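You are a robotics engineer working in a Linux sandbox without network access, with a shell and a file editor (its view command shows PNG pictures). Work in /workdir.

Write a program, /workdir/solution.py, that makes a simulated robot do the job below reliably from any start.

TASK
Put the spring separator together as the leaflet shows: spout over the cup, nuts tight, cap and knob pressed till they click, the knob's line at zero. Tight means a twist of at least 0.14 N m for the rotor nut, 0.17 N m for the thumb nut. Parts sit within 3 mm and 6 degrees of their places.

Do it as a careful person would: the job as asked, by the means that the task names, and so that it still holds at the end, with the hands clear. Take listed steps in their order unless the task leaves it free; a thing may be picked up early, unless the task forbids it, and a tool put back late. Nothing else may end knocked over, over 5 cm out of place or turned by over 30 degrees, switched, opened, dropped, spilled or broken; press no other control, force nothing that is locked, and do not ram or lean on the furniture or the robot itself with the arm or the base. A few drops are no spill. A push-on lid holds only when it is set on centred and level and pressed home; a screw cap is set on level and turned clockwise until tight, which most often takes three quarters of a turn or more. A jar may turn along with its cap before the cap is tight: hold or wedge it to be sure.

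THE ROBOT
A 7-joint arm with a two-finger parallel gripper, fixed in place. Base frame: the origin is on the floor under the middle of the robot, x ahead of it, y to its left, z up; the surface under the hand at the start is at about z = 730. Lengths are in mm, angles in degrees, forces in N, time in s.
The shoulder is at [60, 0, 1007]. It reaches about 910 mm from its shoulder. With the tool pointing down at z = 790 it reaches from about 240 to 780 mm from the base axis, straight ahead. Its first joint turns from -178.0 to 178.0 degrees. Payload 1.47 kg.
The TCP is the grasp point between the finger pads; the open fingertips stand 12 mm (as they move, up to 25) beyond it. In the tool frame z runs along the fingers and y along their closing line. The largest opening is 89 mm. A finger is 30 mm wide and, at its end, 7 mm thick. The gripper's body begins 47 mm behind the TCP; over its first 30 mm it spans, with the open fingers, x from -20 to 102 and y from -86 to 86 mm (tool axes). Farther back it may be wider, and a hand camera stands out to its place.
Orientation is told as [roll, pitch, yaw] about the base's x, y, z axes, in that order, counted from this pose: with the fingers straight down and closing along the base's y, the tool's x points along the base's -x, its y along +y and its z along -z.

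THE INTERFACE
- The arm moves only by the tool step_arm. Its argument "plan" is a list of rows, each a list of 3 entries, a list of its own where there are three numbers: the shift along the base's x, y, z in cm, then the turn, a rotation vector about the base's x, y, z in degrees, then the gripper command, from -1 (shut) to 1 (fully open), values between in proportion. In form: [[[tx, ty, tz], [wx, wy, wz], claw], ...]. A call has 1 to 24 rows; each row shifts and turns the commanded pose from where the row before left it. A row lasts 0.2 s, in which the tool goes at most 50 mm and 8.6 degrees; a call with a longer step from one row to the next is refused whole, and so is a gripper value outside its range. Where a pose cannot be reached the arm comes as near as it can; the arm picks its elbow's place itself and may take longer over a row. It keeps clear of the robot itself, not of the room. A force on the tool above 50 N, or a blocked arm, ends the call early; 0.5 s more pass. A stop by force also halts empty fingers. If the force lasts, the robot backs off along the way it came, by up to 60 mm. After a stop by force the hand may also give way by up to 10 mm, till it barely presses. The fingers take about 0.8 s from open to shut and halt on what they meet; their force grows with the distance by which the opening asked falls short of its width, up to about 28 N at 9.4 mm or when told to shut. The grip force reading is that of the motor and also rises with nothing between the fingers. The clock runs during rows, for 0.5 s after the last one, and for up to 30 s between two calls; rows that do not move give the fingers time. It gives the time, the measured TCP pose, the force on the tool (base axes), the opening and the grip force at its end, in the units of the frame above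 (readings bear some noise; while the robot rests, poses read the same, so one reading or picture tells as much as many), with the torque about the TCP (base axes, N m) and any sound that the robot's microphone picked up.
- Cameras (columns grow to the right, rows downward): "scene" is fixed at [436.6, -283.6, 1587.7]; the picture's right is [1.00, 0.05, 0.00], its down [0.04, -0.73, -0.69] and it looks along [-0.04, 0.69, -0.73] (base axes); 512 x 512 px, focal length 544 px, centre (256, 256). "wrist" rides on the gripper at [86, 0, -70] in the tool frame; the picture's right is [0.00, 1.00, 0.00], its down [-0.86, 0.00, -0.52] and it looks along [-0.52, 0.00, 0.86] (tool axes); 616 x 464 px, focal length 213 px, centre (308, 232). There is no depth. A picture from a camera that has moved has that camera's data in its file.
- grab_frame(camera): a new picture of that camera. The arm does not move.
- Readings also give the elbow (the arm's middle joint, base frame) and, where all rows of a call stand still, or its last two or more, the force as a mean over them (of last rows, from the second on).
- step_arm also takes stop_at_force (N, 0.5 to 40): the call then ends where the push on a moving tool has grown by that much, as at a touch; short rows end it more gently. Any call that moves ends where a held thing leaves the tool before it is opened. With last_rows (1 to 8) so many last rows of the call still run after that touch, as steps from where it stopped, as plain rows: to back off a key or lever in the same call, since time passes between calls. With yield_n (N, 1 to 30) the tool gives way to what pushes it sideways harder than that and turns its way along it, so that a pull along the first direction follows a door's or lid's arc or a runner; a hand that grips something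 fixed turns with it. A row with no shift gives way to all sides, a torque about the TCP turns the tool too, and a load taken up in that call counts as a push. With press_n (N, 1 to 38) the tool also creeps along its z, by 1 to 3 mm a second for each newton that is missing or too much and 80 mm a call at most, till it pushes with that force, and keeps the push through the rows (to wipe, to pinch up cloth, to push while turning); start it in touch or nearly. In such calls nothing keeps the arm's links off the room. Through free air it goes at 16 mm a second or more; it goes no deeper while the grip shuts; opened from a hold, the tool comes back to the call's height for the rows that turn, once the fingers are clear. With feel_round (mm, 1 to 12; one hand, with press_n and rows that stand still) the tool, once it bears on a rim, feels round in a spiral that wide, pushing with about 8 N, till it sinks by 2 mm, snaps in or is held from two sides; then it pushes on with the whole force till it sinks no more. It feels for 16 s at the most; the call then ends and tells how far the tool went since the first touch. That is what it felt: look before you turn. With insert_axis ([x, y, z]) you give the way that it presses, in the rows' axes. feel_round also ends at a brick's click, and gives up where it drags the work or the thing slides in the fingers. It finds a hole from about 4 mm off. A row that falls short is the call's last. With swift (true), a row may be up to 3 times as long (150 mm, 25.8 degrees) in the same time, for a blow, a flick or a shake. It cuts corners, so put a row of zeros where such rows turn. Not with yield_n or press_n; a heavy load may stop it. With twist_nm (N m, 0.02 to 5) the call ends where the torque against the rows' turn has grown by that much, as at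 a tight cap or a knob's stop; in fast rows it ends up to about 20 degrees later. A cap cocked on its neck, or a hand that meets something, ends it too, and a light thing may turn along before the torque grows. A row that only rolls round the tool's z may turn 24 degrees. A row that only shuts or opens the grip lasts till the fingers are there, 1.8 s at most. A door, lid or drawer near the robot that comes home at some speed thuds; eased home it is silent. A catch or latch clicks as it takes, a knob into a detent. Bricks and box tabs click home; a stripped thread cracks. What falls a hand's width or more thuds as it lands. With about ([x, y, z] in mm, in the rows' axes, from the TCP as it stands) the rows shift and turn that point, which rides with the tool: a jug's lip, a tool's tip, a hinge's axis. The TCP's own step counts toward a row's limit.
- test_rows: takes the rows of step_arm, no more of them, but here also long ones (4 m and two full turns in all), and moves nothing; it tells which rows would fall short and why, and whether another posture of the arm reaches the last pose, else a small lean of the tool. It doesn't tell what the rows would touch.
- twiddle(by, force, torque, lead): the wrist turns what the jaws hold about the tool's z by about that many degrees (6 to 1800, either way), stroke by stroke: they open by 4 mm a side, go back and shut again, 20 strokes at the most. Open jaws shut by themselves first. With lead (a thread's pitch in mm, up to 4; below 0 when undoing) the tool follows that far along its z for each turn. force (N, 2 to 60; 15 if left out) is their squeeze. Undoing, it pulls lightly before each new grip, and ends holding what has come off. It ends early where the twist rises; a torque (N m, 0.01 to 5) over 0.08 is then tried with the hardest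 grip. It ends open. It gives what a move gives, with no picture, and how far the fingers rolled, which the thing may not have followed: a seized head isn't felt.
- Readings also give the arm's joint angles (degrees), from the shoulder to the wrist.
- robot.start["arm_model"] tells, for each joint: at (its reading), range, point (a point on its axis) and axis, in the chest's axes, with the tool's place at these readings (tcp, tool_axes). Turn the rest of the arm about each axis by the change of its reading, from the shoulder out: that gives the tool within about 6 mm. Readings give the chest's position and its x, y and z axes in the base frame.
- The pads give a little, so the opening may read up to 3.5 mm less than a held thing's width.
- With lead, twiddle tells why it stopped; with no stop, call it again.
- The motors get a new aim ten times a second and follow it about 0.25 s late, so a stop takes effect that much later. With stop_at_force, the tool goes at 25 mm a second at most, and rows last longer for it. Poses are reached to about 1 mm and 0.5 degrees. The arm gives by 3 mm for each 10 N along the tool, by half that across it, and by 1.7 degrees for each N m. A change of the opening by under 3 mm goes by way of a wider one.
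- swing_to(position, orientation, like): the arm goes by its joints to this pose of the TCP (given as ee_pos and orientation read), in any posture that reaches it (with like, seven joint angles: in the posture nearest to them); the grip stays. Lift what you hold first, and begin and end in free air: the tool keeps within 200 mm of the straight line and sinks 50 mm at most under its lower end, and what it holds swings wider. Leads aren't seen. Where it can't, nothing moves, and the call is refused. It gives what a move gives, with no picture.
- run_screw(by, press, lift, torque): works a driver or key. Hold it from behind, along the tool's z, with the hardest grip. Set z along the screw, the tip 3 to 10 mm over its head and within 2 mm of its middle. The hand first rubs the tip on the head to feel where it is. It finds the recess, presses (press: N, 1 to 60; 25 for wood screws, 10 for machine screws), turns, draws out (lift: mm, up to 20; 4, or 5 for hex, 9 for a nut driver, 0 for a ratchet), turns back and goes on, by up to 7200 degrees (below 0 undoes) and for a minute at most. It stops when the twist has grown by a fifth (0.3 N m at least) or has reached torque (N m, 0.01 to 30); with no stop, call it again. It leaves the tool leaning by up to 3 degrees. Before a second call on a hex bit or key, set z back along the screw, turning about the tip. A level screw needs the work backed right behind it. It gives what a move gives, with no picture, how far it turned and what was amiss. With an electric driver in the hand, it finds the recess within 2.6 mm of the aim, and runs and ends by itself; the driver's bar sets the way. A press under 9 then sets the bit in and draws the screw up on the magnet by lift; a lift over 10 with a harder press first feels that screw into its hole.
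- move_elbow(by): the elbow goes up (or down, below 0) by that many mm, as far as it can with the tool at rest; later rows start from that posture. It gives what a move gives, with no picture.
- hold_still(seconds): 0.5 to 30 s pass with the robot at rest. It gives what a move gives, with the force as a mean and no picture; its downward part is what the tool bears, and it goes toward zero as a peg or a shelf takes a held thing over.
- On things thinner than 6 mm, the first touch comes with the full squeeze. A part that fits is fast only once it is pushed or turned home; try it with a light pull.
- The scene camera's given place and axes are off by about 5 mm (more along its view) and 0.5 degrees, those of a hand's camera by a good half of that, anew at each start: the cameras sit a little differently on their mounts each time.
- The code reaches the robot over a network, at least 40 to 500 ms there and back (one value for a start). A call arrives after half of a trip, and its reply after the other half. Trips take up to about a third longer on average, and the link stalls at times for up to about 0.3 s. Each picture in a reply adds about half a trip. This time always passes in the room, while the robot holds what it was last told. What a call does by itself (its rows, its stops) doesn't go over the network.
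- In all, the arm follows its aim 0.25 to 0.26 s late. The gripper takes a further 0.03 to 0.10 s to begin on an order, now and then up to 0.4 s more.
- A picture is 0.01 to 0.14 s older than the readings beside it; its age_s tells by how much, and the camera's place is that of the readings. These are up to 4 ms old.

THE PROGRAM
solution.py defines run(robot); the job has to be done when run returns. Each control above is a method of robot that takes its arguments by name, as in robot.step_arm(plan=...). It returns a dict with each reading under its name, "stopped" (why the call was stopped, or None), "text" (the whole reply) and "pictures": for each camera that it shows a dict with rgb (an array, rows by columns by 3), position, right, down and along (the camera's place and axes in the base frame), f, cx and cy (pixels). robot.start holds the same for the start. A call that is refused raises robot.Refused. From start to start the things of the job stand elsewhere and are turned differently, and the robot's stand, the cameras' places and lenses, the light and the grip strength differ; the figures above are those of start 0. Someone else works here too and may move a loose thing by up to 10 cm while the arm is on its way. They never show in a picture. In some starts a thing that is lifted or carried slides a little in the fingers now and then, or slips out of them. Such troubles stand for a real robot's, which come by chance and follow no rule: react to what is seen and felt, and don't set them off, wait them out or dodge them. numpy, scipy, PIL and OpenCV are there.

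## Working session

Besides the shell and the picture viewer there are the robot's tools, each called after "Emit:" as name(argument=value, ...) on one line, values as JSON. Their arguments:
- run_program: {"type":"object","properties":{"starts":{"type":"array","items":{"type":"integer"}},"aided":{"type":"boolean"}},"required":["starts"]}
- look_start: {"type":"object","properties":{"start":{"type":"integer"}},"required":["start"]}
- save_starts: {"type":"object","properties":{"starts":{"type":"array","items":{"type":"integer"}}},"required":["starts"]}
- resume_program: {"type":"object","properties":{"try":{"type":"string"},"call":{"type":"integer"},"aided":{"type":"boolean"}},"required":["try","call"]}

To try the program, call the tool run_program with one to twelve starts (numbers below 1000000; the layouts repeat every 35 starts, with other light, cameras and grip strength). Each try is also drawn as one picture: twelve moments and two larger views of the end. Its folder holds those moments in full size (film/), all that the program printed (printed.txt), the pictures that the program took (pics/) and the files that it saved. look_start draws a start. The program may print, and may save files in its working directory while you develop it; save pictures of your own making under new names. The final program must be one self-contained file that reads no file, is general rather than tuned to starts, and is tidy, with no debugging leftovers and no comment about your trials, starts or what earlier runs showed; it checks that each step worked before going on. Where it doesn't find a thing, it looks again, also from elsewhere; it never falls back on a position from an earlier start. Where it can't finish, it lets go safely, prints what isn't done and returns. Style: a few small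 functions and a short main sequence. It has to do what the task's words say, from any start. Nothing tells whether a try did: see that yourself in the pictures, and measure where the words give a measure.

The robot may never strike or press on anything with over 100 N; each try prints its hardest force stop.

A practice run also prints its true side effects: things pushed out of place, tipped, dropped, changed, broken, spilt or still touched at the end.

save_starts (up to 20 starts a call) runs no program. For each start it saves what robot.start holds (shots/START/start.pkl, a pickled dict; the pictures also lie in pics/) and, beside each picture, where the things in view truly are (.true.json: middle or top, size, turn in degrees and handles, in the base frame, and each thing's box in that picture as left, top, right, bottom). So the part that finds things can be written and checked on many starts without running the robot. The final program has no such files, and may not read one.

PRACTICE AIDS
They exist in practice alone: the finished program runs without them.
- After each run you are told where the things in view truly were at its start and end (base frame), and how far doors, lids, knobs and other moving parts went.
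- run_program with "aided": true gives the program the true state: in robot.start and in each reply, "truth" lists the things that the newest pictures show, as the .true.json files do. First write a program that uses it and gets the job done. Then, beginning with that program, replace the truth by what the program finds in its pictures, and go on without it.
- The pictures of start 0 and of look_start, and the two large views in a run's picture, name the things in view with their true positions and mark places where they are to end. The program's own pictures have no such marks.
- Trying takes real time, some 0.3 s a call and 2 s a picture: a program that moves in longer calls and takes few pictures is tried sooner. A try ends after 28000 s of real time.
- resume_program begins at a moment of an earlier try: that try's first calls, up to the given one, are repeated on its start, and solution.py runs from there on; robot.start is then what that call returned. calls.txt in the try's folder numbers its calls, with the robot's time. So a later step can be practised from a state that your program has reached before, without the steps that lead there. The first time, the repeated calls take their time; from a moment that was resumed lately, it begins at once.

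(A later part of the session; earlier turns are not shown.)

```bash
cd /workdir; cat src/c_vision.py src/d_finding.py
```

```text
# ---------------------------------------------------------------- seeing

CAMERA_IN_TOOL = pose((86.37, 0, -69.93), np.array([[0, 1, 0], [-0.85584, 0, -0.51724], [-0.51724, 0, 0.85584]]).T)
ON_TABLE = (6, 6, 0, 0, 0, 8)


class View:
    """A picture with its camera's pose; mount corrects the pose that is given with it."""

    def __init__(self, picture, mount=np.eye(4), gap=None):
        axes = Rotation.from_matrix(np.c_[picture["right"], picture["down"], picture["along"]]).as_matrix()
        self.given = pose(picture["position"], axes)
        self.camera, self.tool = self.given @ mount, self.given @ inv(CAMERA_IN_TOOL)
        self.focal, self.centre = picture["f"], np.array([picture["cx"], picture["cy"]]) - 0.5
        self.image = picture["rgb"].astype(np.float32)
        self.free = np.zeros(self.image.shape[:2], np.uint8)
        self.free[3:-3, 3:-3] = 1
        if gap is not None:
            self.blank_hand(gap / 2, mount)

    def blank_hand(self, half, mount):
        tip = fingertip(2 * half)
        self.free[388:] = 0
        for side in (-1, 1):
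            for x, y, z in ((15.7, (half - 0.7, half + 8.5), (tip - 38, tip)), (17, (half, half + 17), (-30, tip - 19)),
                            (15, (half + 8, half + 30), (-50, tip - 42))):
                corners = [(a, side * b, c) for a in (-x, x) for b in y for c in z]
                outline = self.pixels(corners, CAMERA_IN_TOOL @ mount)
                cv2.fillConvexPoly(self.free, cv2.convexHull(outline.round().astype(np.int32)), 0)

    def pixels(self, points, camera=None):
        Q = carry_points(inv(self.camera if camera is None else camera), points)
        return self.centre + self.focal * Q[..., :2] / np.maximum(Q[..., 2:], 1)

    def on_level(self, uv, z):
        ray = self.camera[:3, :3] @ np.r_[(uv - self.centre) / self.focal, 1]
        return self.camera[:3, 3] + ray * (z - self.camera[2, 3]) / ray[2]

    def sees(self, uv):
        return self.sample(uv, self.free, cv2.INTER_NEAREST) > 0

    def sample(self, uv, image=None, how=cv2.INTER_CUBIC):
        image = self.image if image is None else image
        grid = uv.astype(np.float32).reshape(-1, uv.shape[-2], 2)
        values = cv2.remap(image, grid, None, how, borderMode=cv2.BORDER_REPLICATE)
        return values.reshape(uv.shape[:-1] + image.shape[2:])

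    def steps_across(self, uv, normals, width):
        """Along each normal: where the colour changes fastest, and how strongly (0 to 1)."""
        offsets = np.arange(-width - 1, width + 1.01, 0.5)
        tangents = normals[:, ::-1] * [1, -1]
        profile = sum(self.sample((uv + k * tangents)[:, None] + offsets[:, None] * normals[:, None])
                      for k in (-1, 0, 1)) / 3
        slope = norm(profile[:, 2:] - profile[:, :-2], axis=2) / (profile[:, 1:-1].mean(2) + 40)
        a, b, c = slope[:, :-2], slope[:, 1:-1], slope[:, 2:]
        peak = (b > a) & (b >= c)
        places = offsets[2:-2] + peak * 0.25 * (a - c) / np.minimum(a - 2 * b + c, -1e-9)
        return places, peak * b ** 2 / (b ** 2 + 0.01) * (0.5 + 0.5 * b / (b + 0.3))


def visible_edges(shape, T, view, camera, screens=()):
    """The model's edge points that this view shows, with their normals in the picture."""
    eye = (inv(T) @ camera)[:3, 3]
    edges = edges_of(shape, eye)
    edges = edges[view.sees(view.pixels(carry_points(T, edges[:, :3]), camera))]
    for other, U in [(shape, T), *screens]:
        edges = edges[~hidden_by(other, carry_points(inv(U) @ T, edges[:, :3]), (inv(U) @ camera)[:3, 3])]
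    uv, ahead = (view.pixels(carry_points(T, edges[:, :3] + k * edges[:, 3:]), camera) for k in (0, 0.1))
    return edges[:, :3], (ahead - uv)[:, ::-1] * [1, -1] / (norm(ahead - uv, axis=1)[:, None] + 1e-9)


@dataclass
class Fit:
    pose: np.ndarray
    score: float = 0.0
    points: int = 0
    mount: np.ndarray = None


def fit(shape, start, views, spread=ON_TABLE, blurs=(3, 1.5, 0.7), screens=(), frame=None, mount_spread=(0,) * 6):
    """Moves a model from start till its edges lie on the pictures' edges.

    spread is how far it may be off along and about the axes of frame (its own, if none is given),
    mount_spread the same for the camera on its mount; blurs are the match widths in pixels.
    """
    frame = start if frame is None else frame
    spread = np.r_[spread, mount_spread].astype(float)
    free, state = np.flatnonzero(spread), np.zeros(12)

    def poses(s):
        return frame @ nudge(s[:6]) @ inv(frame) @ start, nudge(s[6:])

    def project(s):
        T, mount = poses(s)
        return [view.pixels(carry_points(T, P), view.camera @ mount) for view, P, _ in seen]

    for blur in blurs:
        T, mount = poses(state)
        seen = [(view, *visible_edges(shape, T, view, view.camera @ mount, screens)) for view in views]
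        seen = [entry for entry in seen if len(entry[1])]
        if not seen:
            return Fit(T, 0.0, 0, mount)
        uv, normals = project(state), np.vstack([entry[2] for entry in seen])
        places, strength = map(np.vstack, zip(*(view.steps_across(at, n, np.ceil(2 + 2 * blur))
                                                for (view, _, n), at in zip(seen, uv))))
        slopes = np.stack([((np.vstack(project(state + 0.02 * e)) - np.vstack(uv)) * normals).sum(1) / 0.02
                           for e in np.eye(12)[free]], 1)
        step = np.zeros(len(free))
        for _ in range(12):
            match = strength * np.exp(-0.5 * ((places - (slopes @ step)[:, None]) / blur) ** 2)
            total = match.sum(1)
            weight, target = total / (total + 0.25) / blur ** 2, (match * places).sum(1) / (total + 1e-9)
            step = np.linalg.solve(slopes.T @ (slopes * weight[:, None]) + np.diag(spread[free] ** -2),
                                   slopes.T @ (weight * target) - state[free] / spread[free] ** 2)
        state[free] += step
    T, mount = poses(state)
    return Fit(T, match.max(1).mean(), len(match), mount)


def best_fit(shape, starts, views, spread, **options):
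    """The best of the fits from several starts; the first is kept unless another is clearly better."""
    fits = [fit(shape, start, views, spread, **options) for start in starts]
    return max(fits, key=lambda found: found.score * (1.1 if found is fits[0] else 1))


def guess_base(view):
    """The base's rough pose from its green top faces, or None."""
    logs = np.log(cv2.GaussianBlur(view.image, (0, 0), 0.8) + 8)
    red, green, blue = (logs - np.median(logs[view.free > 0], axis=0)).transpose(2, 0, 1)
    teal = ((green - red > 0.13) & (blue - green < 0.75 * (green - red)) & (blue > red)).astype(np.uint8) & view.free
    count, _, stats, centres = cv2.connectedComponentsWithStats(cv2.dilate(teal, np.ones((3, 3))))
    x, y = np.mgrid[-80:81:16, -130:61:14].reshape(2, -1)
    faces = np.c_[x, y, np.where(y > -65, 48, 14)]
    green_at = faces[(np.hypot(x, y) > 52) & (np.hypot(x, y + 104) > 34)]
    outside = np.vstack(Block((-96, 96), (-146, 74), (0, 20), rims="t").lines)[:, :3]
    other_at = np.vstack([faces[np.hypot(x, y) < 42], outside])
    shifts = np.mgrid[-60:61:5, -60:61:5, 0:1].reshape(3, -1).T
    best = (0.45, None)
    for blob in 1 + np.argsort(-stats[1:, cv2.CC_STAT_AREA])[:2]:
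        middle = view.on_level(centres[blob], TABLE_Z + 30)
        for yaw in range(0, 360, 5):
            T = upright(*(middle + 36 * unit(yaw + 90))[:2], TABLE_Z, yaw)
            on, off = (view.sample(view.pixels(shifts[:, None] + carry_points(T, P)), teal, cv2.INTER_NEAREST).mean(1)
                       for P in (green_at, other_at))
            k = (on - off).argmax()
            best = max(best, (on[k] - off[k], pose(shifts[k]) @ T), key=lambda entry: entry[0])
    return best[1]


def fingertip(gap):
    """How far the fingertips stand beyond the TCP at this opening."""
    return np.interp(gap, (0, 20, 36, 53, 71, 89), (24.5, 24.7, 24, 22, 18.2, 12))


# ---------------------------------------------------------------- finding things on the table

CELL = 1.5


class Chart:
    """Views laid onto level planes round the base; an edge that truly lies at a level shows sharply there."""

    def __init__(self, views, base):
        self.views, self.base, self.levels, self.tints = views, base, {}, []
        self.spots = carry_points(base, np.dstack(np.meshgrid(np.arange(-480, 430, CELL), np.arange(-340, 280, CELL), 0)))
        for view in views:
            logs = np.log(view.image + 8)
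            uv = view.pixels(self.spots[30:-70:8, 70:-60:8].reshape(-1, 3))
            logs -= np.median(view.sample(uv[view.sees(uv)], logs), 0)
            self.tints.append(np.dstack([logs[..., 0] - logs[..., 1], logs[..., 2] - logs[..., 1], logs[..., 1]]))

    def samples(self, points):
        """Each view's tints at the points, and their weights: the steeper the look, the greater."""
        for view, tints in zip(self.views, self.tints):
            uv, rays = view.pixels(points), view.camera[:3, 3] - points
            weight = view.sees(uv) * np.maximum(rays[..., 2] / norm(rays, axis=-1), 0) ** 3
            yield view.sample(uv, tints, cv2.INTER_LINEAR), weight[..., None].astype(np.float32)

    def tints_at(self, points):
        samples = list(self.samples(points))
        return sum(tints * weight for tints, weight in samples) / (sum(weight for _, weight in samples) + 1e-6)

    def edges_at(self, z):
        """The edges at this height, as vectors at twice the angle of their normals."""
        if z not in self.levels:
            edges, total = 0, 0.15
            for tints, weight in self.samples(self.spots + UP * z):
                x, y = cv2.Sobel(tints, -1, 1, 0), cv2.Sobel(tints, -1, 0, 1)
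                doubled = np.dstack([(x * x - y * y).sum(2), 2 * (x * y).sum(2)])
                edges += weight * doubled / ((x * x + y * y).sum(2, keepdims=True) + 0.3)
                total += weight
            self.levels[z] = edges / total
        return self.levels[z]

    def votes(self, edges):
        """How well these level edges match with their origin at each spot."""
        votes = 0
        for z in np.unique(edges[:, 2]):
            x, y, _, along_x, along_y, _ = edges[edges[:, 2] == z].T
            half = int(max(abs(x).max(), abs(y).max()) / CELL) + 1
            kernel = np.zeros((2, 2 * half + 1, 2 * half + 1))
            rows, columns = np.round(np.array([y, x]) / CELL).astype(int) + half
            kernel[:, rows, columns] = along_y ** 2 - along_x ** 2, -2 * along_x * along_y
            votes += sum(cv2.filter2D(self.edges_at(z)[..., k], -1, kernel[k], borderType=cv2.BORDER_CONSTANT)
                         for k in (0, 1))
        return votes / len(edges)

    def likely_spots(self, kind):
        """Where a part of this kind may stand, by its tint and its circles; the likeliest first."""
        looks, eye = kind.looks, np.array([0, 0.01, 3000])
        disc = cv2.getStructuringElement(cv2.MORPH_ELLIPSE, (2 * int(looks.radius / CELL) + 1,) * 2)
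        tints = cv2.filter2D(self.tints_at(self.spots + UP * (kind.stand + looks.height)), -1, disc / disc.sum())
        value = np.exp(-0.5 * (((tints - looks.tint) / (0.25, 0.25, 0.5)) ** 2).sum(2))
        rounds = [solid for solid in kind.shape if isinstance(solid, Round) and not solid.at.any()]
        if rounds:
            rims = edges_of(rounds, eye)
            value *= self.votes(rims[(abs(rims[:, 5]) < 0.01) & (rims[:, 2] > 1) & ~hidden_by(rounds, rims[:, :3], eye)])
        peaks = (value == cv2.dilate(value, np.ones((15, 15)))) & (value > max(0.1, 0.3 * value.max()))
        return self.spots[peaks][np.argsort(-value[peaks])][:8]

    def turned_to_mark(self, kind, T):
        """The pose turned to where the part's mark shows best, and how clearly it shows there."""
        points = np.array([carry_points(T @ upright(0, 0, 0, angle), kind.looks.mark) for angle in range(360)])
        value = self.tints_at(points).mean(1) @ kind.looks.mark_tint
        value -= (np.roll(value, 35) + np.roll(value, -35)) / 2
        return T @ upright(0, 0, 0, value.argmax()), value.max()

    def leaflet(self):
        """Points on the leaflet that leans behind the base, found by its straight foot; none if it isn't near."""
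        best = (0.4, np.zeros((0, 3)))
        behind = carry_points(inv(self.base), self.spots)[..., 1] > 85
        for yaw in np.arange(-20, 20.1, 1):
            votes = self.votes(line(-215 * unit(yaw) + UP * 5, 215 * unit(yaw) + UP * 5)) * behind
            if votes.max() > best[0]:
                foot = self.spots[np.unravel_index(votes.argmax(), votes.shape)]
                best = votes.max(), carry_points(upright(*foot, yaw_of(self.base) + yaw), LEAFLET - 8 * Y)
        return best[1]


@dataclass(eq=False)
class Part:
    kind: Kind
    pose: np.ndarray
    score: float


def loose_spread(kind, reach):
    return reach, reach, 0, 0, 0, 8 * (kind.ways < 24)


def identify(chart, kind, spot, screens):
    """How well a part of this kind fits what stands at the spot."""
    views = sorted(chart.views, key=lambda view: (not view.sees(view.pixels([spot]))[0], norm(view.camera[:3, 3] - spot)))[:4]
    T = upright(*spot[:2], TABLE_Z + kind.stand)
    if kind.looks.mark:
        T = fit(kind.shape[:1], T, views, (3, 3, 0, 0, 0, 0), screens=screens).pose
        T, clearness = chart.turned_to_mark(kind, T)
        if clearness < 0.33:
            return Fit(T)
    elif kind.ways < 24:
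        T = max((fit(kind.shape, T @ upright(0, 0, 0, yaw), views[:2], loose_spread(kind, 3), (2, 1))
                 for yaw in range(0, 360 // kind.ways, 12)), key=lambda found: found.score).pose
    found = fit(kind.shape, T, views, loose_spread(kind, 3), (2, 1, 0.7), screens)
    dbg('identify', kind.name, carry_points(inv(chart.base), found.pose[:3, 3]), found.score)
    return found


def find_parts(chart, wanted):
    """The loose parts that the chart shows, of each kind as many as are wanted at most."""
    def vacant(spot):
        x, y, _ = carry_points(inv(chart.base), spot)
        return (abs(x) > 90 or not -140 < y < 68) and all(
            apart(part.pose, pose(spot)) > part.kind.looks.radius + 10 for part in parts)

    parts = []
    for kind in filter(wanted.count, PLAINEST_FIRST):
        screens = [(BASE, chart.base)] + [(part.kind.shape, part.pose) for part in parts]
        fits = [identify(chart, kind, spot, screens) for spot in filter(vacant, chart.likely_spots(kind))]
        for found in sorted(fits, key=lambda found: -found.score):
            if found.score > 0.15 and vacant(found.pose[:3, 3]) and sum(part.kind is kind for part in parts) < wanted.count(kind):
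                parts.append(Part(kind, found.pose, found.score))
    return parts
```

```bash
cd /workdir; cat src/e_arm.py src/f_plan.py src/g_bench.py
```

```text
# ---------------------------------------------------------------- the arm

FULL_GAP = 89.2
MAX_TWIST = 150
ROW_TIME = 0.2
GIVE = 0.15
STILL = (np.zeros(3), np.zeros(3))


class Arm:
    def __init__(self, robot):
        self.robot, self.claw, self.mount, self.held = robot, 1.0, np.eye(4), None
        self.snapped = False
        self.take(robot.start)
        self.aim = self.tool
        model = robot.start["arm_model"]
        joints = np.array(model["point"])
        self.shoulder = np.array(robot.start["chest position"]) + joints[1]
        self.span = norm(joints[3] - joints[1]) + norm(joints[5] - joints[3])
        hand, along = np.array(model["tcp"]) - joints[5], np.array(model["axis"][6])
        self.hand_length, self.wrist_offset = abs(hand @ along), norm(np.cross(hand, along))

    def take(self, reading):
        self.reading, self.gap = reading, reading["finger_gap"]
        for sound in re.findall("snap|pop", " ".join(re.findall("heard: (.*)", reading.get("text", "")))):
            self.snapped = sound == "snap"
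        axes = Rotation.from_euler("xyz", reading["orientation"], degrees=True).as_matrix()
        self.tool = pose(reading["ee_pos"], axes @ TOOL_DOWN)
        return reading

    def look(self):
        view = View(self.robot.grab_frame(camera="wrist")["pictures"]["wrist"], self.mount, self.gap)
        self.tool = view.tool
        return view

    def bearing(self, place):
        return np.degrees(np.arctan2(*(place - self.shoulder)[1::-1]))

    def twist(self, T):
        return wrap(yaw_of(T) - self.bearing(T[:3, 3]))

    def slack(self, T):
        """How much farther the arm could stretch at this pose."""
        flange = T[:3, 3] - self.hand_length * T[:3, 2] - self.shoulder
        return self.span - np.hypot(flange @ T[:3, 2], norm(np.cross(flange, T[:3, 2])) - self.wrist_offset)

    def reaches(self, T, margin):
        return margin < self.slack(T) < 440 and abs(self.twist(T)) < MAX_TWIST

    def within_reach(self, T):
        """The pose itself, or the same place with the tool leaning outward as far as it must."""
        outward = unit(self.bearing(T[:3, 3]))
        while self.slack(T) < 4:
            if T[:3, 2] @ outward < 0.8:
                T = pose(T[:3, 3], turn(np.cross(outward, UP), 0.5) @ T[:3, :3])
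            else:
                T = pose(-3 * outward) @ T
        return T

    def pointing_at(self, point, distance, twist=0, lean=0):
        """A pose from which the tool points at a spot, leaning outward as far as the reach needs."""
        bearing = self.bearing(point)
        for lean in range(lean, 61, 4):
            axes = turn(unit(bearing - 90), lean) @ tool_pose(point, bearing + twist)[:3, :3]
            T = pose(point - distance * axes[:, 2], axes)
            if self.slack(T) > 15:
                break
        return self.within_reach(T)

    def arc(self, A, B):
        """Poses from A to B that swing round the shoulder and never wind the wrist past its stop."""
        def polar(T):
            yaw = yaw_of(T)
            lean = Rotation.from_matrix(turn(UP, -yaw - 180) @ T[:3, :3] @ TOOL_DOWN).as_rotvec(degrees=True)
            return np.r_[self.bearing(T[:3, 3]), norm((T[:3, 3] - self.shoulder)[:2]), T[2, 3], self.twist(T), lean]

        a, b = polar(A), polar(B)
        path = []
        for bearing, radius, z, twist, *lean in np.linspace(a, b, 13):
            place = np.r_[(self.shoulder + radius * unit(bearing))[:2], z]
            path.append(self.within_reach(pose(place, turn(UP, bearing + twist + 180) @ turn(lean, 1) @ TOOL_DOWN)))
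        return path

    def step(self, rows, **options):
        """Runs rows of (shift in mm, rotation vector), in as many calls as it takes."""
        plan = [[[float(v) / 10 for v in shift], [float(v) for v in spin], self.claw] for shift, spin in rows]
        try:
            for first in range(0, len(plan), 24):
                if self.take(self.robot.step_arm(plan=plan[first:first + 24], **options))["stopped"]:
                    break
        except self.robot.Refused as refusal:
            raise Trouble(f"a move was refused ({refusal})") from refusal
        return self.reading

    def unloaded(self):
        """Where the tool would be if the force on it were taken away."""
        force, along = np.array(self.reading["contact_force"]), self.tool[:3, 2]
        return self.tool[:3, 3] - GIVE * (force + along * (force @ along))

    def follow(self, path, speed=150, spin_rate=41.5, settle=2, **options):
        """Goes through the poses at up to speed (mm/s) and spin_rate (degrees/s); tells whether it got to the last.

        The hand comes to rest at random round the commanded pose, so the aim only leans toward each reading.
        """
        rows, last = [], self.aim
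        for T in path:
            shift, spin = T[:3, 3] - last[:3, 3], rotation_between(last, T)
            count = max(1, int(np.ceil(max(norm(shift) / speed, norm(spin) / spin_rate) / ROW_TIME)))
            rows += [(shift / count, spin / count)] * count
            last = T
        stopped = self.step(rows + [STILL] * settle, **options)["stopped"]
        miss, spin = self.unloaded() - last[:3, 3], rotation_between(last, self.tool)
        if stopped and norm(shift) > 1:
            last = pose(shift * (miss @ shift) / (shift @ shift)) @ last
            miss = self.unloaded() - last[:3, 3]
        trust = 1 if norm(miss) > 2.5 or norm(spin) > 1.5 else 0.35
        self.aim = pose(last[:3, 3] + trust * miss, turn(spin, trust) @ last[:3, :3])
        return not stopped

    def approach(self, T, speed=25, force=5):
        """Goes straight to the pose and tells whether it got there without a touch."""
        return self.follow([self.within_reach(T)], speed, stop_at_force=force)

    def open_to(self, gap):
        self.claw = float(np.clip(2 * gap / FULL_GAP - 1, -1, 1))
        self.step([STILL])

    def raise_elbow(self):
        """Brings the elbow back over the line from shoulder to hand, if it has wandered to the side."""
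        wrist = self.tool[:3, 3] - self.hand_length * self.tool[:3, 2]
        if abs((self.reading["elbow"] - self.shoulder) @ unit(self.bearing(wrist) + 90)) > 25:
            self.take(self.robot.move_elbow(by=100))


# ---------------------------------------------------------------- choosing a hold

LEANS = (0, 4, 8, 12, 16, 20, 26, 32, 38, 44, 50)


def hand_boxes(gap):
    """The hand as boxes in the tool frame: body, wrist, stalk, camera and the fingers' sections."""
    half, tip = gap / 2, fingertip(gap)
    boxes = [((-21, 24), (-57, 57), (-130, -47)), ((-57, 45), (-45, 45), (-330, -88)),
             ((24, 70), (-8, 8), (-110, -76)), ((66, 104), (-17, 17), (-110, -52))]
    for thick, start, end in ((7, 0, 21), (13, 21, 43), (18, 43, 55), (30, 55, 66), (46, 66, 100)):
        boxes += [((-15, 15), y, (tip - end, tip - start)) for y in ((half, half + thick), (-half - thick, -half))]
    return np.array(boxes).transpose(2, 0, 1)[:, :, None]


def clearance(tool, gap, points):
    P = carry_points(inv(tool), points)
    P = P[(abs(P[:, 0] - 23) < 95) & (abs(P[:, 1]) < 105) & (P[:, 2] < 40)]
    low, high = hand_boxes(gap)
    beyond = np.maximum(low - P, P - high)
    return (norm(np.maximum(beyond, 0), axis=2) + np.minimum(beyond.max(2), 0)).min(initial=99)


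def hold_of(kind, grip, heading, lean):
    """The tool's pose in the part's frame.

    A leaning finger holds near its lower corner; on a wall, the middle of its covered face lies on the wall's tangent.
    """
    axes = tool_pose((0, 0, 0), heading, lean)[:3, :3]
    sin, cos = np.sin(np.radians(lean)), np.cos(np.radians(lean))
    ahead = min(10, lean / 2) * cos
    if grip.side:
        depth = kind.looks.height - grip.low
        ahead = depth * sin / cos / 2 + max(0, 15 * cos - depth * cos / (2 * sin + 1e-6))
    tip = grip.side * axes[:, 1] + ahead * unit(heading) + UP * (grip.low + 15 * sin)
    return pose(tip - fingertip(grip.width) * axes[:, 2], axes)


def ease(arm, tool, rise, grip, obstacles):
    """How comfortably the hand stands at this pose and above it; minus infinity where it cannot."""
    if not (arm.reaches(tool, -5) and arm.reaches(raised(tool, rise), -5)):
        return -np.inf
    room = clearance(tool, grip.width + grip.spare, obstacles)
    strain = max(0, 9 - min(arm.slack(tool), arm.slack(raised(tool, rise))))
    return 5 * np.log(min(room, 12)) - abs(arm.twist(tool)) / 40 - 1.2 * strain if room > 0.5 else -np.inf


@dataclass
class Move:
    grip: Grip
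    hold: np.ndarray
    goal: np.ndarray


def plan_move(arm, part, goals, obstacles, ways):
    """The best hold with which the part can be taken and set at one of the goals, or None."""
    kind, best = part.kind, (-np.inf, None)
    swings = (0, -30, -60) if kind.thread else (0,)
    for lean, grip in product(LEANS, kind.grips):
        if best[0] > 25 - 0.6 * lean:
            break
        holds = {heading: hold_of(kind, grip, heading, lean) for heading in grip.headings}
        take = {heading: ease(arm, part.pose @ hold, 15, grip, obstacles) for heading, hold in holds.items()}
        if max(take.values()) == -np.inf:
            continue
        for goal in goals:
            put = {heading: min(ease(arm, goal @ upright(0, 0, 0, spin) @ hold, kind.sink, grip, obstacles)
                                for spin in swings) for heading, hold in holds.items()}
            for first, last in product(holds, holds):
                value = take[first] + put[last] - 0.6 * lean
                if (last - first) % (360 // ways) == 0 and value > best[0]:
                    best = value, Move(grip, holds[first], goal @ upright(0, 0, 0, last - first))
    return best[1]


# ---------------------------------------------------------------- keeping track of the bench

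LOOKOUTS = ((0, -220), (-280, -200), (-280, 20), (260, 40), (260, -190))


class Bench:
    """Where the base and the parts are believed to be."""

    def __init__(self, base):
        self.base, self.loose, self.built, self.fixtures = base, [], [], []
        self.leaflet, self.stands = np.zeros((0, 3)), []

    def wanted(self):
        """The kinds of the parts that are not yet on the machine."""
        built = [part.kind for part in self.built]
        return [kind for kind in LEAFLET_ORDER for _ in kind.seats[built.count(kind):]]

    def move_base(self, T):
        for part in self.built:
            part.pose = T @ inv(self.base) @ part.pose
        self.base = T

    def shapes(self, but=None):
        return [(BASE, self.base), *self.fixtures,
                *((part.kind.shape, part.pose) for part in self.built + self.loose if part is not but)]

    def skins(self, but=None):
        return np.vstack([carry_points(T, skin_of(shape)) for shape, T in self.shapes(but)])

    def obstacles(self, but=None):
        """Points to keep clear of; as the hand comes from above, everything counts down to the table."""
        tops = self.skins(but)
        tops = tops[np.argsort(-tops[:, 2])]
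        tops = tops[np.unique((tops[:, :2] / 2).round(), axis=0, return_index=True)[1]]
        return np.vstack([self.leaflet, *(tops[tops[:, 2] - drop > TABLE_Z] - UP * drop for drop in range(0, 220, 14))])

    def free_spots(self, part):
        """Places where other parts once stood, or between them, with room enough for this one."""
        room = norm(part.kind.skin[:, :2], axis=1).max() + 15
        obstacles = self.obstacles(part)[:, :2]
        spots = {tuple(((a + b) / 50).round() * 25) for a, b in product(self.stands, self.stands)}
        return [spot for spot in spots if norm(obstacles - spot, axis=1).min() > room
                and not BASE[0].inside(carry_points(inv(self.base), (*spot, TABLE_Z + 5)))]


def go_along(arm, path, speed):
    arm.raise_elbow()
    if not arm.follow(path, speed):
        raise Trouble(f"the arm was stopped on its way ({arm.reading['stopped']})")


def travel(arm, bench, target):
    """Takes the empty hand over everything to above the target."""
    ceiling = bench.skins()[:, 2].max() + 18
    ends = (raised(T, max(0, ceiling - carry_points(T, [(-15, 0, 25), (15, 0, 25)])[:, 2].min())) for T in (arm.aim, target))
    go_along(arm, arm.arc(*ends), speed=200)


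def passing_height(T, held, obstacles):
    """The height at which the tool, with what it holds, passes clear over everything round this pose."""
    skin = carry_points(T @ inv(held.hold), held.part.kind.skin)
    beneath = obstacles[cdist(obstacles[:, :2], skin[::3, :2]).min(1) < 25]
    rise = beneath[:, 2].max(initial=TABLE_Z) + 18 - skin[:, 2].min()
    return T[2, 3] + next((dz for dz in rise + np.arange(0, 200, 6)
                           if clearance(raised(T, dz), held.grip.width, obstacles) > 14), rise + 200)


def carry(arm, bench, held, target):
    """Takes a held part to the target or above it, no higher over things than it must be."""
    path, obstacles = arm.arc(arm.aim, target), bench.obstacles(held.part)
    heights = [arm.aim[2, 3], *(passing_height(T, held, obstacles) for T in path), target[2, 3]]
    go_along(arm, [arm.within_reach(raised(T, max(heights[k:k + 3]) - T[2, 3])) for k, T in enumerate(path)], speed=100)


def look_at(arm, bench, point, distance=215, twist=0, lean=16):
    """A view of a point that is given in the base's frame."""
    T = arm.pointing_at(carry_points(bench.base, point), distance, twist, lean)
    travel(arm, bench, T)
    return arm.look()


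def track_base(bench, view, screens=()):
    """Follows the base if the view shows that it has shifted; tells whether it is in sight at all."""
    found = fit(BASE, bench.base, [view], (3, 3, 0, 0, 0, 2), (3, 1.5, 0.7), [*bench.shapes()[1:], *screens])
    dbg('base', (inv(bench.base) @ found.pose)[:2, 3], yaw_of(inv(bench.base) @ found.pose), found.score, found.points)
    if found.score > 0.22 and found.points > 60 and (
            apart(found.pose, bench.base) > 0.8 or abs(yaw_of(inv(bench.base) @ found.pose)) > 0.6):
        bench.move_base(found.pose)
    return found.score > 0.18 or found.points < 60


def find_base(arm, bench):
    for twist in (0, 70, -70):
        view = look_at(arm, bench, (0, 0, 30), 230, twist)
        if not track_base(bench, view):
            guess = guess_base(view)
            if guess is None:
                continue
            bench.move_base(fit(BASE, guess, [view], blurs=(6, 3, 1.5, 0.7)).pose)
        if track_base(bench, view):
            return view
    raise Trouble("the base is not to be seen")


def look_round(arm, bench, twist=0):
    return [look_at(arm, bench, (x, y, 0), twist=twist) for x, y in LOOKOUTS]


def take_stock(arm, bench, views):
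    """Finds the parts that are still on the table; while some are missing, looks again from elsewhere."""
    wanted, stuck = bench.wanted(), [part for part in bench.loose if part.pose[2, 3] > TABLE_Z + 10]
    for part in stuck:
        wanted.remove(part.kind)
    for twist in (70, -70, None):
        chart = Chart(views, bench.base)
        found = find_parts(chart, wanted)
        if len(found) == len(wanted) or twist is None:
            break
        views = views + look_round(arm, bench, twist)
    bench.loose = stuck + found
    paddles = [part.pose for part in found if part.kind is PADDLE]
    if len(paddles) == len(PADDLE.seats):
        bench.fixtures = [(PADDLE_REST, upright(*np.mean(paddles, 0)[:2, 3], TABLE_Z, yaw_of(paddles[0])))]
    bench.leaflet = chart.leaflet()
    bench.stands += [part.pose[:2, 3] for part in found]


def survey(arm):
    """Finds the base and the parts, and on the base learns how the hand's camera sits on its mount."""
    base = guess_base(View(arm.robot.start["pictures"]["scene"]))
    bench = Bench(upright(*arm.tool[:2, 3], TABLE_Z) if base is None else base)
    view = look_at(arm, bench, (0, 0, 30), 230)
    base = guess_base(view)
    if base is not None:
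        bench.base = fit(BASE, base, [view], blurs=(6, 3, 1.5, 0.7)).pose
    views = [view if track_base(bench, view) else find_base(arm, bench)]
    views += [look_at(arm, bench, (0, -30, 40), 165, twist, lean=0) for twist in (135, 45, -45, -135)]
    views += look_round(arm, bench)
    found = fit(BASE, bench.base, views, (8, 8, 0, 0, 0, 3), (5, 3, 1.5, 0.7, 0.7), mount_spread=(2.5,) * 3 + (0.4,) * 3)
    dbg('calib', found.pose[:3, 3], yaw_of(found.pose), found.score, found.mount[:3, 3], rotation_between(np.eye(4), found.mount))
    bench.base, arm.mount = found.pose, found.mount
    for view in views:
        view.camera = view.camera @ found.mount
    take_stock(arm, bench, views)
    return bench
```

```bash
cd /workdir; cat src/h_handling.py src/i_job.py
```

```text
# ---------------------------------------------------------------- handling one part

HOPS = [(1.2 * x, y, 0) for x, y in sorted(
    ((0.9 * (i + j % 2 / 2), 0.8 * j) for i in range(-4, 5) for j in range(-2, 3)), key=lambda p: np.hypot(p[0], 1.4 * p[1]))][:27]


@dataclass
class Held:
    """A part between the fingers; hold is the tool's pose in the part's frame."""
    part: Part
    grip: Grip
    hold: np.ndarray


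def sight_part(bench, part, view):
    starts = [part.pose @ pose(X * shift) for shift in (0, -6, 6)]
    found = best_fit(part.kind.shape, starts, [view], loose_spread(part.kind, 3), screens=bench.shapes(part))
    dbg('see', part.kind.name, (inv(part.pose) @ found.pose)[:2, 3], yaw_of(inv(part.pose) @ found.pose), found.score, part.score, found.points)
    if found.score < 0.4 * part.score:
        bench.loose = [other for other in bench.loose if other is not part]
        raise Trouble("it is not where it was")
    part.pose = found.pose


def grasp(arm, bench, part, move):
    """Comes down on the part, looking twice on the way, and shuts the fingers on it."""
    kind, grip = part.kind, move.grip
    arm.open_to(grip.width + grip.spare)
    travel(arm, bench, part.pose @ move.hold)
    for height in (kind.top - grip.low + 10, 0):
        sight_part(bench, part, arm.look())
        if not arm.approach(raised(part.pose @ move.hold, height)):
            raise Trouble("the hand touched something on its way to it")
    arm.open_to(0)
    dbg('gap', arm.gap, grip.width)
    if not -2.5 < arm.gap - grip.width < 3:
        raise Trouble("the fingers missed it")
    view = arm.look()
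    hold = inv(part.pose) @ view.tool
    held = Held(part, grip, hold @ pose(Y * (inv(hold) @ move.hold)[1, 3]))
    if grip.side:
        refit_hold(held, view, (0.5, 0.5, 0.5, 1.5, 1.5, 5))
    elif kind.ways < 24 and kind is not PADDLE:
        held.hold = inv(fit(kind.shape, view.tool @ inv(held.hold), [view], (0.5, 0.5, 0, 0, 0, 3)).pose) @ view.tool
    return held


def refit_hold(held, view, spread, screens=(), drops=(0,)):
    """Fits the held part's pose; spread is given at the pads, along and about the tool's axes."""
    starts = [raised(view.tool @ inv(held.hold), -drop) for drop in drops]
    found = best_fit(held.part.kind.shape, starts, [view], spread, blurs=(3, 2, 1, 0.7), screens=screens,
                     frame=view.tool @ pose(UP * (fingertip(held.grip.width) - 5)))
    dbg('refit', (inv(view.tool) @ found.pose)[:3, 3] - inv(held.hold)[:3, 3], rotation_between(inv(held.hold), inv(view.tool) @ found.pose), found.score, found.points)
    held.hold = inv(found.pose) @ view.tool


def watch_hold(arm, held, view, screens):
    """Checks that the part is still held and follows it if it has slid.

    One picture tells little along the line of sight, so that is left alone unless a slide shows across it.
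    """
    kind = held.part.kind
    if arm.gap < held.grip.width - 2.7:
        raise Trouble("it has slipped out")
    believed = view.tool @ inv(held.hold)
    sight = carry_points(believed, UP * kind.looks.height) - view.camera[:3, 3]
    sight, closing = sight / norm(sight), view.tool[:3, 1]
    across = np.cross(closing, sight) / norm(np.cross(closing, sight))
    frame = pose(carry_points(view.tool, UP * (fingertip(held.grip.width) - 5)), np.c_[across, np.cross(sight, across), sight])
    found = fit(kind.shape, believed, [view], (4, 0.5, 0, 0, 0, 0), (3, 2, 1, 0.7), screens, frame)
    slide = norm(found.pose[:3, 3] - believed[:3, 3])
    dbg('slide', (inv(frame) @ found.pose @ inv(believed) @ frame)[:2, 3], found.score, found.points)
    if kind is not PADDLE and slide < 1:
        held.hold = inv(found.pose) @ view.tool
    if slide > 1 or held.grip.side:
        refit_hold(held, view, (3, 0.5, 3, 0.5 + bool(held.grip.side), 3, 2 * (kind.ways < 24)), screens,
                   drops=np.arange(0, kind.top - held.grip.low - 2, 5))


def bring_over(arm, bench, held, goal, height):
    """Carries the part to that height above the goal, which is given in the base's frame."""
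    if not arm.approach(raised(arm.aim, 12), force=10):
        raise Trouble("it did not come up")
    carry(arm, bench, held, raised(bench.base @ goal @ held.hold, height + 20))
    arm.snapped = False
    for above in (8, 2):
        view = arm.look()
        watch_hold(arm, held, view, bench.shapes(held.part))
        dbg_truth(arm, bench, held)
        if not track_base(bench, view, [(held.part.kind.shape, view.tool @ inv(held.hold))]):
            raise Trouble("the base is not where it was")
        if not arm.approach(raised(bench.base @ goal @ held.hold, height + above)):
            raise Trouble("it touched something on its way down")


def lower(arm, target):
    """Goes gently down to a little below the target and tells how far above it the hand came to rest."""
    while arm.aim[2, 3] > target[2, 3] - 3:
        if not arm.approach(raised(target, max(arm.aim[2, 3] - target[2, 3] - 24, -5)), speed=6, force=3.5):
            break
    return arm.tool[2, 3] - target[2, 3]


def insert(arm, target, play):
    """Lowers the held part till the tool is at the target, or till the part is held from several sides.

    Where the part bears on a rim, it hops round till it goes in.
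    """
    aim, rim, knocks = target, np.inf, 0
    while knocks < 3:
        height = lower(arm, aim)
        dbg('lowered', height, (inv(target) @ arm.tool)[:2, 3])
        if height < play:
            return
        if height < rim - 1.5:
            rim, middle, hops, knocks = height, aim, iter(HOPS), 0
        hop = next(hops, None)
        if hop is None:
            raise Trouble("it does not go in")
        aim = pose(turn(UP, yaw_of(target)) @ hop) @ middle
        arm.follow([raised(arm.aim, 1.5), raised(aim, height + 1.5)], speed=10)
        knocks += norm(arm.reading["contact_force"][:2]) > 3.5


def press_home(arm, grip, target):
    """Presses the part down till it snaps; before each harder try the fingers take a fresh hold at the target."""
    for force in (14, 22, 30):
        if not arm.snapped:
            arm.approach(raised(arm.aim, -3 - 0.3 * force), speed=4, force=force)
        if arm.snapped:
            return
        arm.open_to(grip.width + grip.spare)
        arm.follow([target], speed=20)
        arm.open_to(0)
    raise Trouble("it does not snap home")


def let_go(arm, grip):
    arm.open_to(grip.width + grip.spare)
    arm.approach(raised(arm.aim, 35))


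def fit_at_seat(bench, part, views):
    """Fits the part to what stands on its seat or is caught above it."""
    starts = [raised(part.pose, height) for height in (0, 4, 8, part.kind.sink)]
    spread = (0.7, 0.7, 3, 0, 0, 0) if part.kind is PADDLE else (0.7, 0.7, 3, 1, 1, 8 * (part.kind.ways < 24))
    found = best_fit(part.kind.shape, starts, views, spread, screens=bench.shapes(part))
    dbg('SEATED', part.kind.name, (inv(part.pose) @ found.pose)[:3, 3], yaw_of(inv(part.pose) @ found.pose), tilt_of(found.pose), found.score, part.score, found.points)
    return found


def sits_right(part, found):
    off = inv(part.pose) @ found.pose
    return (found.points > 10 and found.score > 0.45 * part.score
            and norm(off[:3, 3]) < 2.9 and max(tilt_of(off), abs(yaw_of(off))) < 4)


def look_at_seat(arm, bench, part):
    return [look_at(arm, bench, carry_points(inv(bench.base), part.pose[:3, 3]), 120, twist, 0) for twist in (60, -60)]


def check_seated(arm, bench, part):
    """Makes sure that the part is where it was put; in doubt, looks from two more sides."""
    views = [arm.look()]
    dbg_truth(arm, bench, part)
    if not sits_right(part, fit_at_seat(bench, part, views)):
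        found = fit_at_seat(bench, part, views + look_at_seat(arm, bench, part))
        if not sits_right(part, found):
            part.pose = found.pose
            raise Trouble("it does not sit right")
    if part.kind.snap and not arm.snapped:
        raise Trouble("it has come off again")


# ---------------------------------------------------------------- nuts

STROKE = 240
SNUG, AMPLE = 0.12, 0.25


class Nut:
    """A held nut on its thread; the hand swings round it, clockwise as the angle falls.

    left is how far the nut is still above its seat, going by the turns made.
    """

    def __init__(self, arm, move, left, obstacles):
        self.arm, self.grip, self.axis, self.left = arm, move.grip, move.goal[:3, 3], left
        self.home = self.start = move.goal @ move.hold
        high, low = (self.limit(way, obstacles) for way in (1, -1))
        self.last = max(low, min(0, high - STROKE, -STROKE / 2 - arm.twist(self.home)))
        self.first = min(high, self.last + STROKE)
        self.angle, self.start = 0.0, raised(arm.aim, -left)
        dbg('range', self.first, self.last)

    def tool_at(self, angle, left):
        return pose(self.axis + UP * max(left, -0.3)) @ upright(0, 0, 0, angle) @ pose(-self.axis) @ self.start

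    def limit(self, way, obstacles):
        for angle in way * np.arange(0, 300, 5.0):
            T = self.tool_at(angle + 5 * way, 0)
            if not self.arm.reaches(raised(T, self.left), 4) or clearance(T, self.grip.width + 7, obstacles) < 0.5:
                break
        return angle

    def swing(self, angle, step, lead=PITCH, **options):
        """Swings the hand to the angle by rows of that step, sinking by lead for each turn."""
        before, middle = self.angle, (self.angle + angle) / 2
        turns = np.linspace(0, before - angle, 2 + int(abs(before - angle) / step))[1:]
        free = self.arm.follow([self.tool_at(before - t, self.left - lead * t / 360) for t in turns],
                               spin_rate=(step + 1.5) / ROW_TIME, settle=0, swift=step > 7, **options)
        self.angle = middle + wrap(yaw_of(self.arm.tool) - yaw_of(self.start) - middle)
        self.left -= lead * (before - self.angle) / 360
        return free

    def regrip(self):
        self.arm.open_to(self.grip.width + 7)
        self.start = self.home
        self.swing(self.first, 22, lead=0)
        self.arm.open_to(0)

    def run_down(self, height):
        """Screws on, stroke by stroke, till the nut is at that height or snug."""
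        while self.swing(max(self.last, self.angle - 360 * (self.left - height) / PITCH), 15, twist_nm=SNUG):
            if self.left < height + 0.05:
                break
            self.regrip()
        dbg('left', self.left)

    def bears(self, twist):
        """Turns on by small steps; tells whether the nut bore amply more than the twist, or it and the fingers slipped."""
        twists = [0.0]
        while self.angle - 6 > self.last and len(twists) < (15 if max(twists) > 0.1 else 5):
            self.swing(self.angle - 6, 6.5)
            lever = (self.arm.tool[:3, 3] - self.axis) / 1000
            twists.append(self.arm.reading["wrist_torque"][2] + np.cross(lever, self.arm.reading["contact_force"])[2])
            dbg('twist', twists[-1])
            if min(twists[-2:]) > AMPLE or max(twists) > max(twist + 0.03, twists[-1] + 0.09):
                return True
        return False


# ---------------------------------------------------------------- the job

TRIES = 5


def set_down(arm, bench, held, spot):
    """Stands the held part at a pose on the table."""
    bring_over(arm, bench, held, inv(bench.base) @ spot, held.part.kind.stand + 4)
    arm.held = None
    insert(arm, spot @ held.hold, play=3)
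    let_go(arm, held.grip)
    held.part.pose = spot


def bring_nearer(arm, bench, part):
    """Moves a part that no one hold can take to its seat to where the hand has more choice."""
    spots = sorted(bench.free_spots(part),
                   key=lambda spot: abs(norm(spot - arm.shoulder[:2]) - 520) + 0.2 * norm(spot - part.pose[:2, 3]))
    move = plan_move(arm, part, [upright(*spot, TABLE_Z) for spot in spots[:3]], bench.obstacles(part), ways=24)
    if move is None:
        raise Trouble("it is out of the hand's reach")
    arm.held = grasp(arm, bench, part, move)
    set_down(arm, bench, arm.held, move.goal)


def find_at_seat(arm, bench, kind, seat):
    """A part that is nowhere on the table may have dropped onto its seat."""
    part = Part(kind, bench.base @ seat, 0.5)
    found = fit_at_seat(bench, part, look_at_seat(arm, bench, part))
    if found.score < 0.3:
        raise Trouble("it is nowhere to be seen")
    bench.loose.append(Part(kind, found.pose, found.score))
    return bench.loose[-1:]


def choose_move(arm, bench, kind, seat):
    """A loose part of this kind and the move that takes it to the seat."""
    parts = [part for part in bench.loose if part.kind is kind] or find_at_seat(arm, bench, kind, seat)
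    for moved in (False, True):
        for part in parts:
            move = plan_move(arm, part, [bench.base @ seat], bench.obstacles(part), kind.ways)
            if move:
                dbg('PLAN', kind.name, tilt_of(move.hold), move.grip.side, yaw_of(move.hold), arm.twist(part.pose @ move.hold), arm.twist(move.goal @ move.hold))
                return part, move
        if not moved:
            bring_nearer(arm, bench, parts[0])
    raise Trouble("no hold takes it to its seat")


def fit_part(arm, bench, kind, seat):
    """Sets a part of this kind on the seat. A nut stops a turn short of it, or it would tip what it clamps."""
    part, move = choose_move(arm, bench, kind, seat)
    goal = inv(bench.base) @ move.goal
    held = arm.held = grasp(arm, bench, part, move)
    if apart(part.pose, move.goal) > 4:
        bring_over(arm, bench, held, goal, kind.sink)
    else:
        arm.approach(raised(move.goal @ held.hold, max(0, part.pose[2, 3] - move.goal[2, 3])))
    move.goal = bench.base @ goal
    insert(arm, raised(move.goal @ held.hold, kind.thread + kind.snap), kind.play)
    part.pose, arm.held = raised(move.goal, PITCH * bool(kind.thread)), None
    if kind.snap:
        press_home(arm, move.grip, raised(move.goal @ move.hold, kind.snap))
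    if kind.thread:
        Nut(arm, move, kind.thread, bench.obstacles(part)).run_down(PITCH)
    let_go(arm, move.grip)
    check_seated(arm, bench, part)
    bench.loose.remove(part)
    bench.built.append(part)


def tighten(arm, bench, kind, seat):
    """Turns the nut on this seat till it is tight."""
    part = min((part for part in bench.built if part.kind is kind), key=lambda part: apart(part.pose, bench.base @ seat))
    move = plan_move(arm, part, [bench.base @ seat], bench.obstacles(part), kind.ways)
    if move is None:
        raise Trouble("it is out of the hand's reach")
    left = part.pose[2, 3] - move.goal[2, 3]
    part.pose = raised(move.goal, left)
    dbg('PLAN tighten', kind.name, tilt_of(move.hold), arm.twist(move.goal @ move.hold))
    grasp(arm, bench, part, move)
    part.pose = move.goal = raised(part.pose, -left)
    nut = Nut(arm, move, left, bench.obstacles(part))
    while nut.left > -4:
        nut.run_down(-4)
        nut.regrip()
        if nut.bears(kind.tight):
            let_go(arm, move.grip)
            return check_seated(arm, bench, part)
    raise Trouble("it does not get tight")


def leaflet_steps():
    """The steps in their order; of two nuts the first is tightened once more after the second."""
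    for kind in LEAFLET_ORDER:
        yield from ((fit_part, kind, seat) for seat in kind.seats)
        if kind.thread:
            yield from ((tighten, kind, seat) for seat in kind.seats + kind.seats[:-1])


def clear_hand(arm, bench):
    """Puts back what the hand still holds and lifts it clear."""
    held, arm.held = arm.held, None
    if held and arm.gap > held.grip.width - 2.7:
        arm.approach(raised(arm.aim, held.part.kind.sink), force=10)
        try:
            return set_down(arm, bench, held, held.part.pose)
        except Trouble:
            lower(arm, raised(arm.aim, -250))
    arm.open_to(arm.gap + 8)
    arm.approach(raised(arm.aim, 35))


def attempt(arm, bench, step, kind, seat):
    """Tries a step, after each mishap with a fresh look at everything; tells whether it worked."""
    for tries in range(TRIES):
        try:
            if tries:
                clear_hand(arm, bench)
                take_stock(arm, bench, [find_base(arm, bench)] + look_round(arm, bench))
            step(arm, bench, kind, seat)
            return True
        except Trouble as trouble:
            print(f"{kind.name}: {trouble}")
            dbg('TROUBLE', trouble)
    return False


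def assemble(arm, bench, steps):
    """Works through the steps, striking off those that are done, and leaves the hand clear."""
    while steps and attempt(arm, bench, *steps[0]):
        steps.pop(0)
        dbg_checkpoint(arm, bench, steps)
    clear_hand(arm, bench)
    look_at(arm, bench, (0, -60, 120))


def run(robot):
    arm, steps = Arm(robot), list(leaflet_steps())
    try:
        bench = survey(arm)
        dbg_checkpoint(arm, bench, steps)
        assemble(arm, bench, steps)
    except Trouble as trouble:
        print(trouble)
    undone = [f"{'tighten' if step is tighten else 'fit'} the {kind.name}" for step, kind, _ in steps]
    print("not done: " + ", ".join(undone) if undone else "the separator is together")
```

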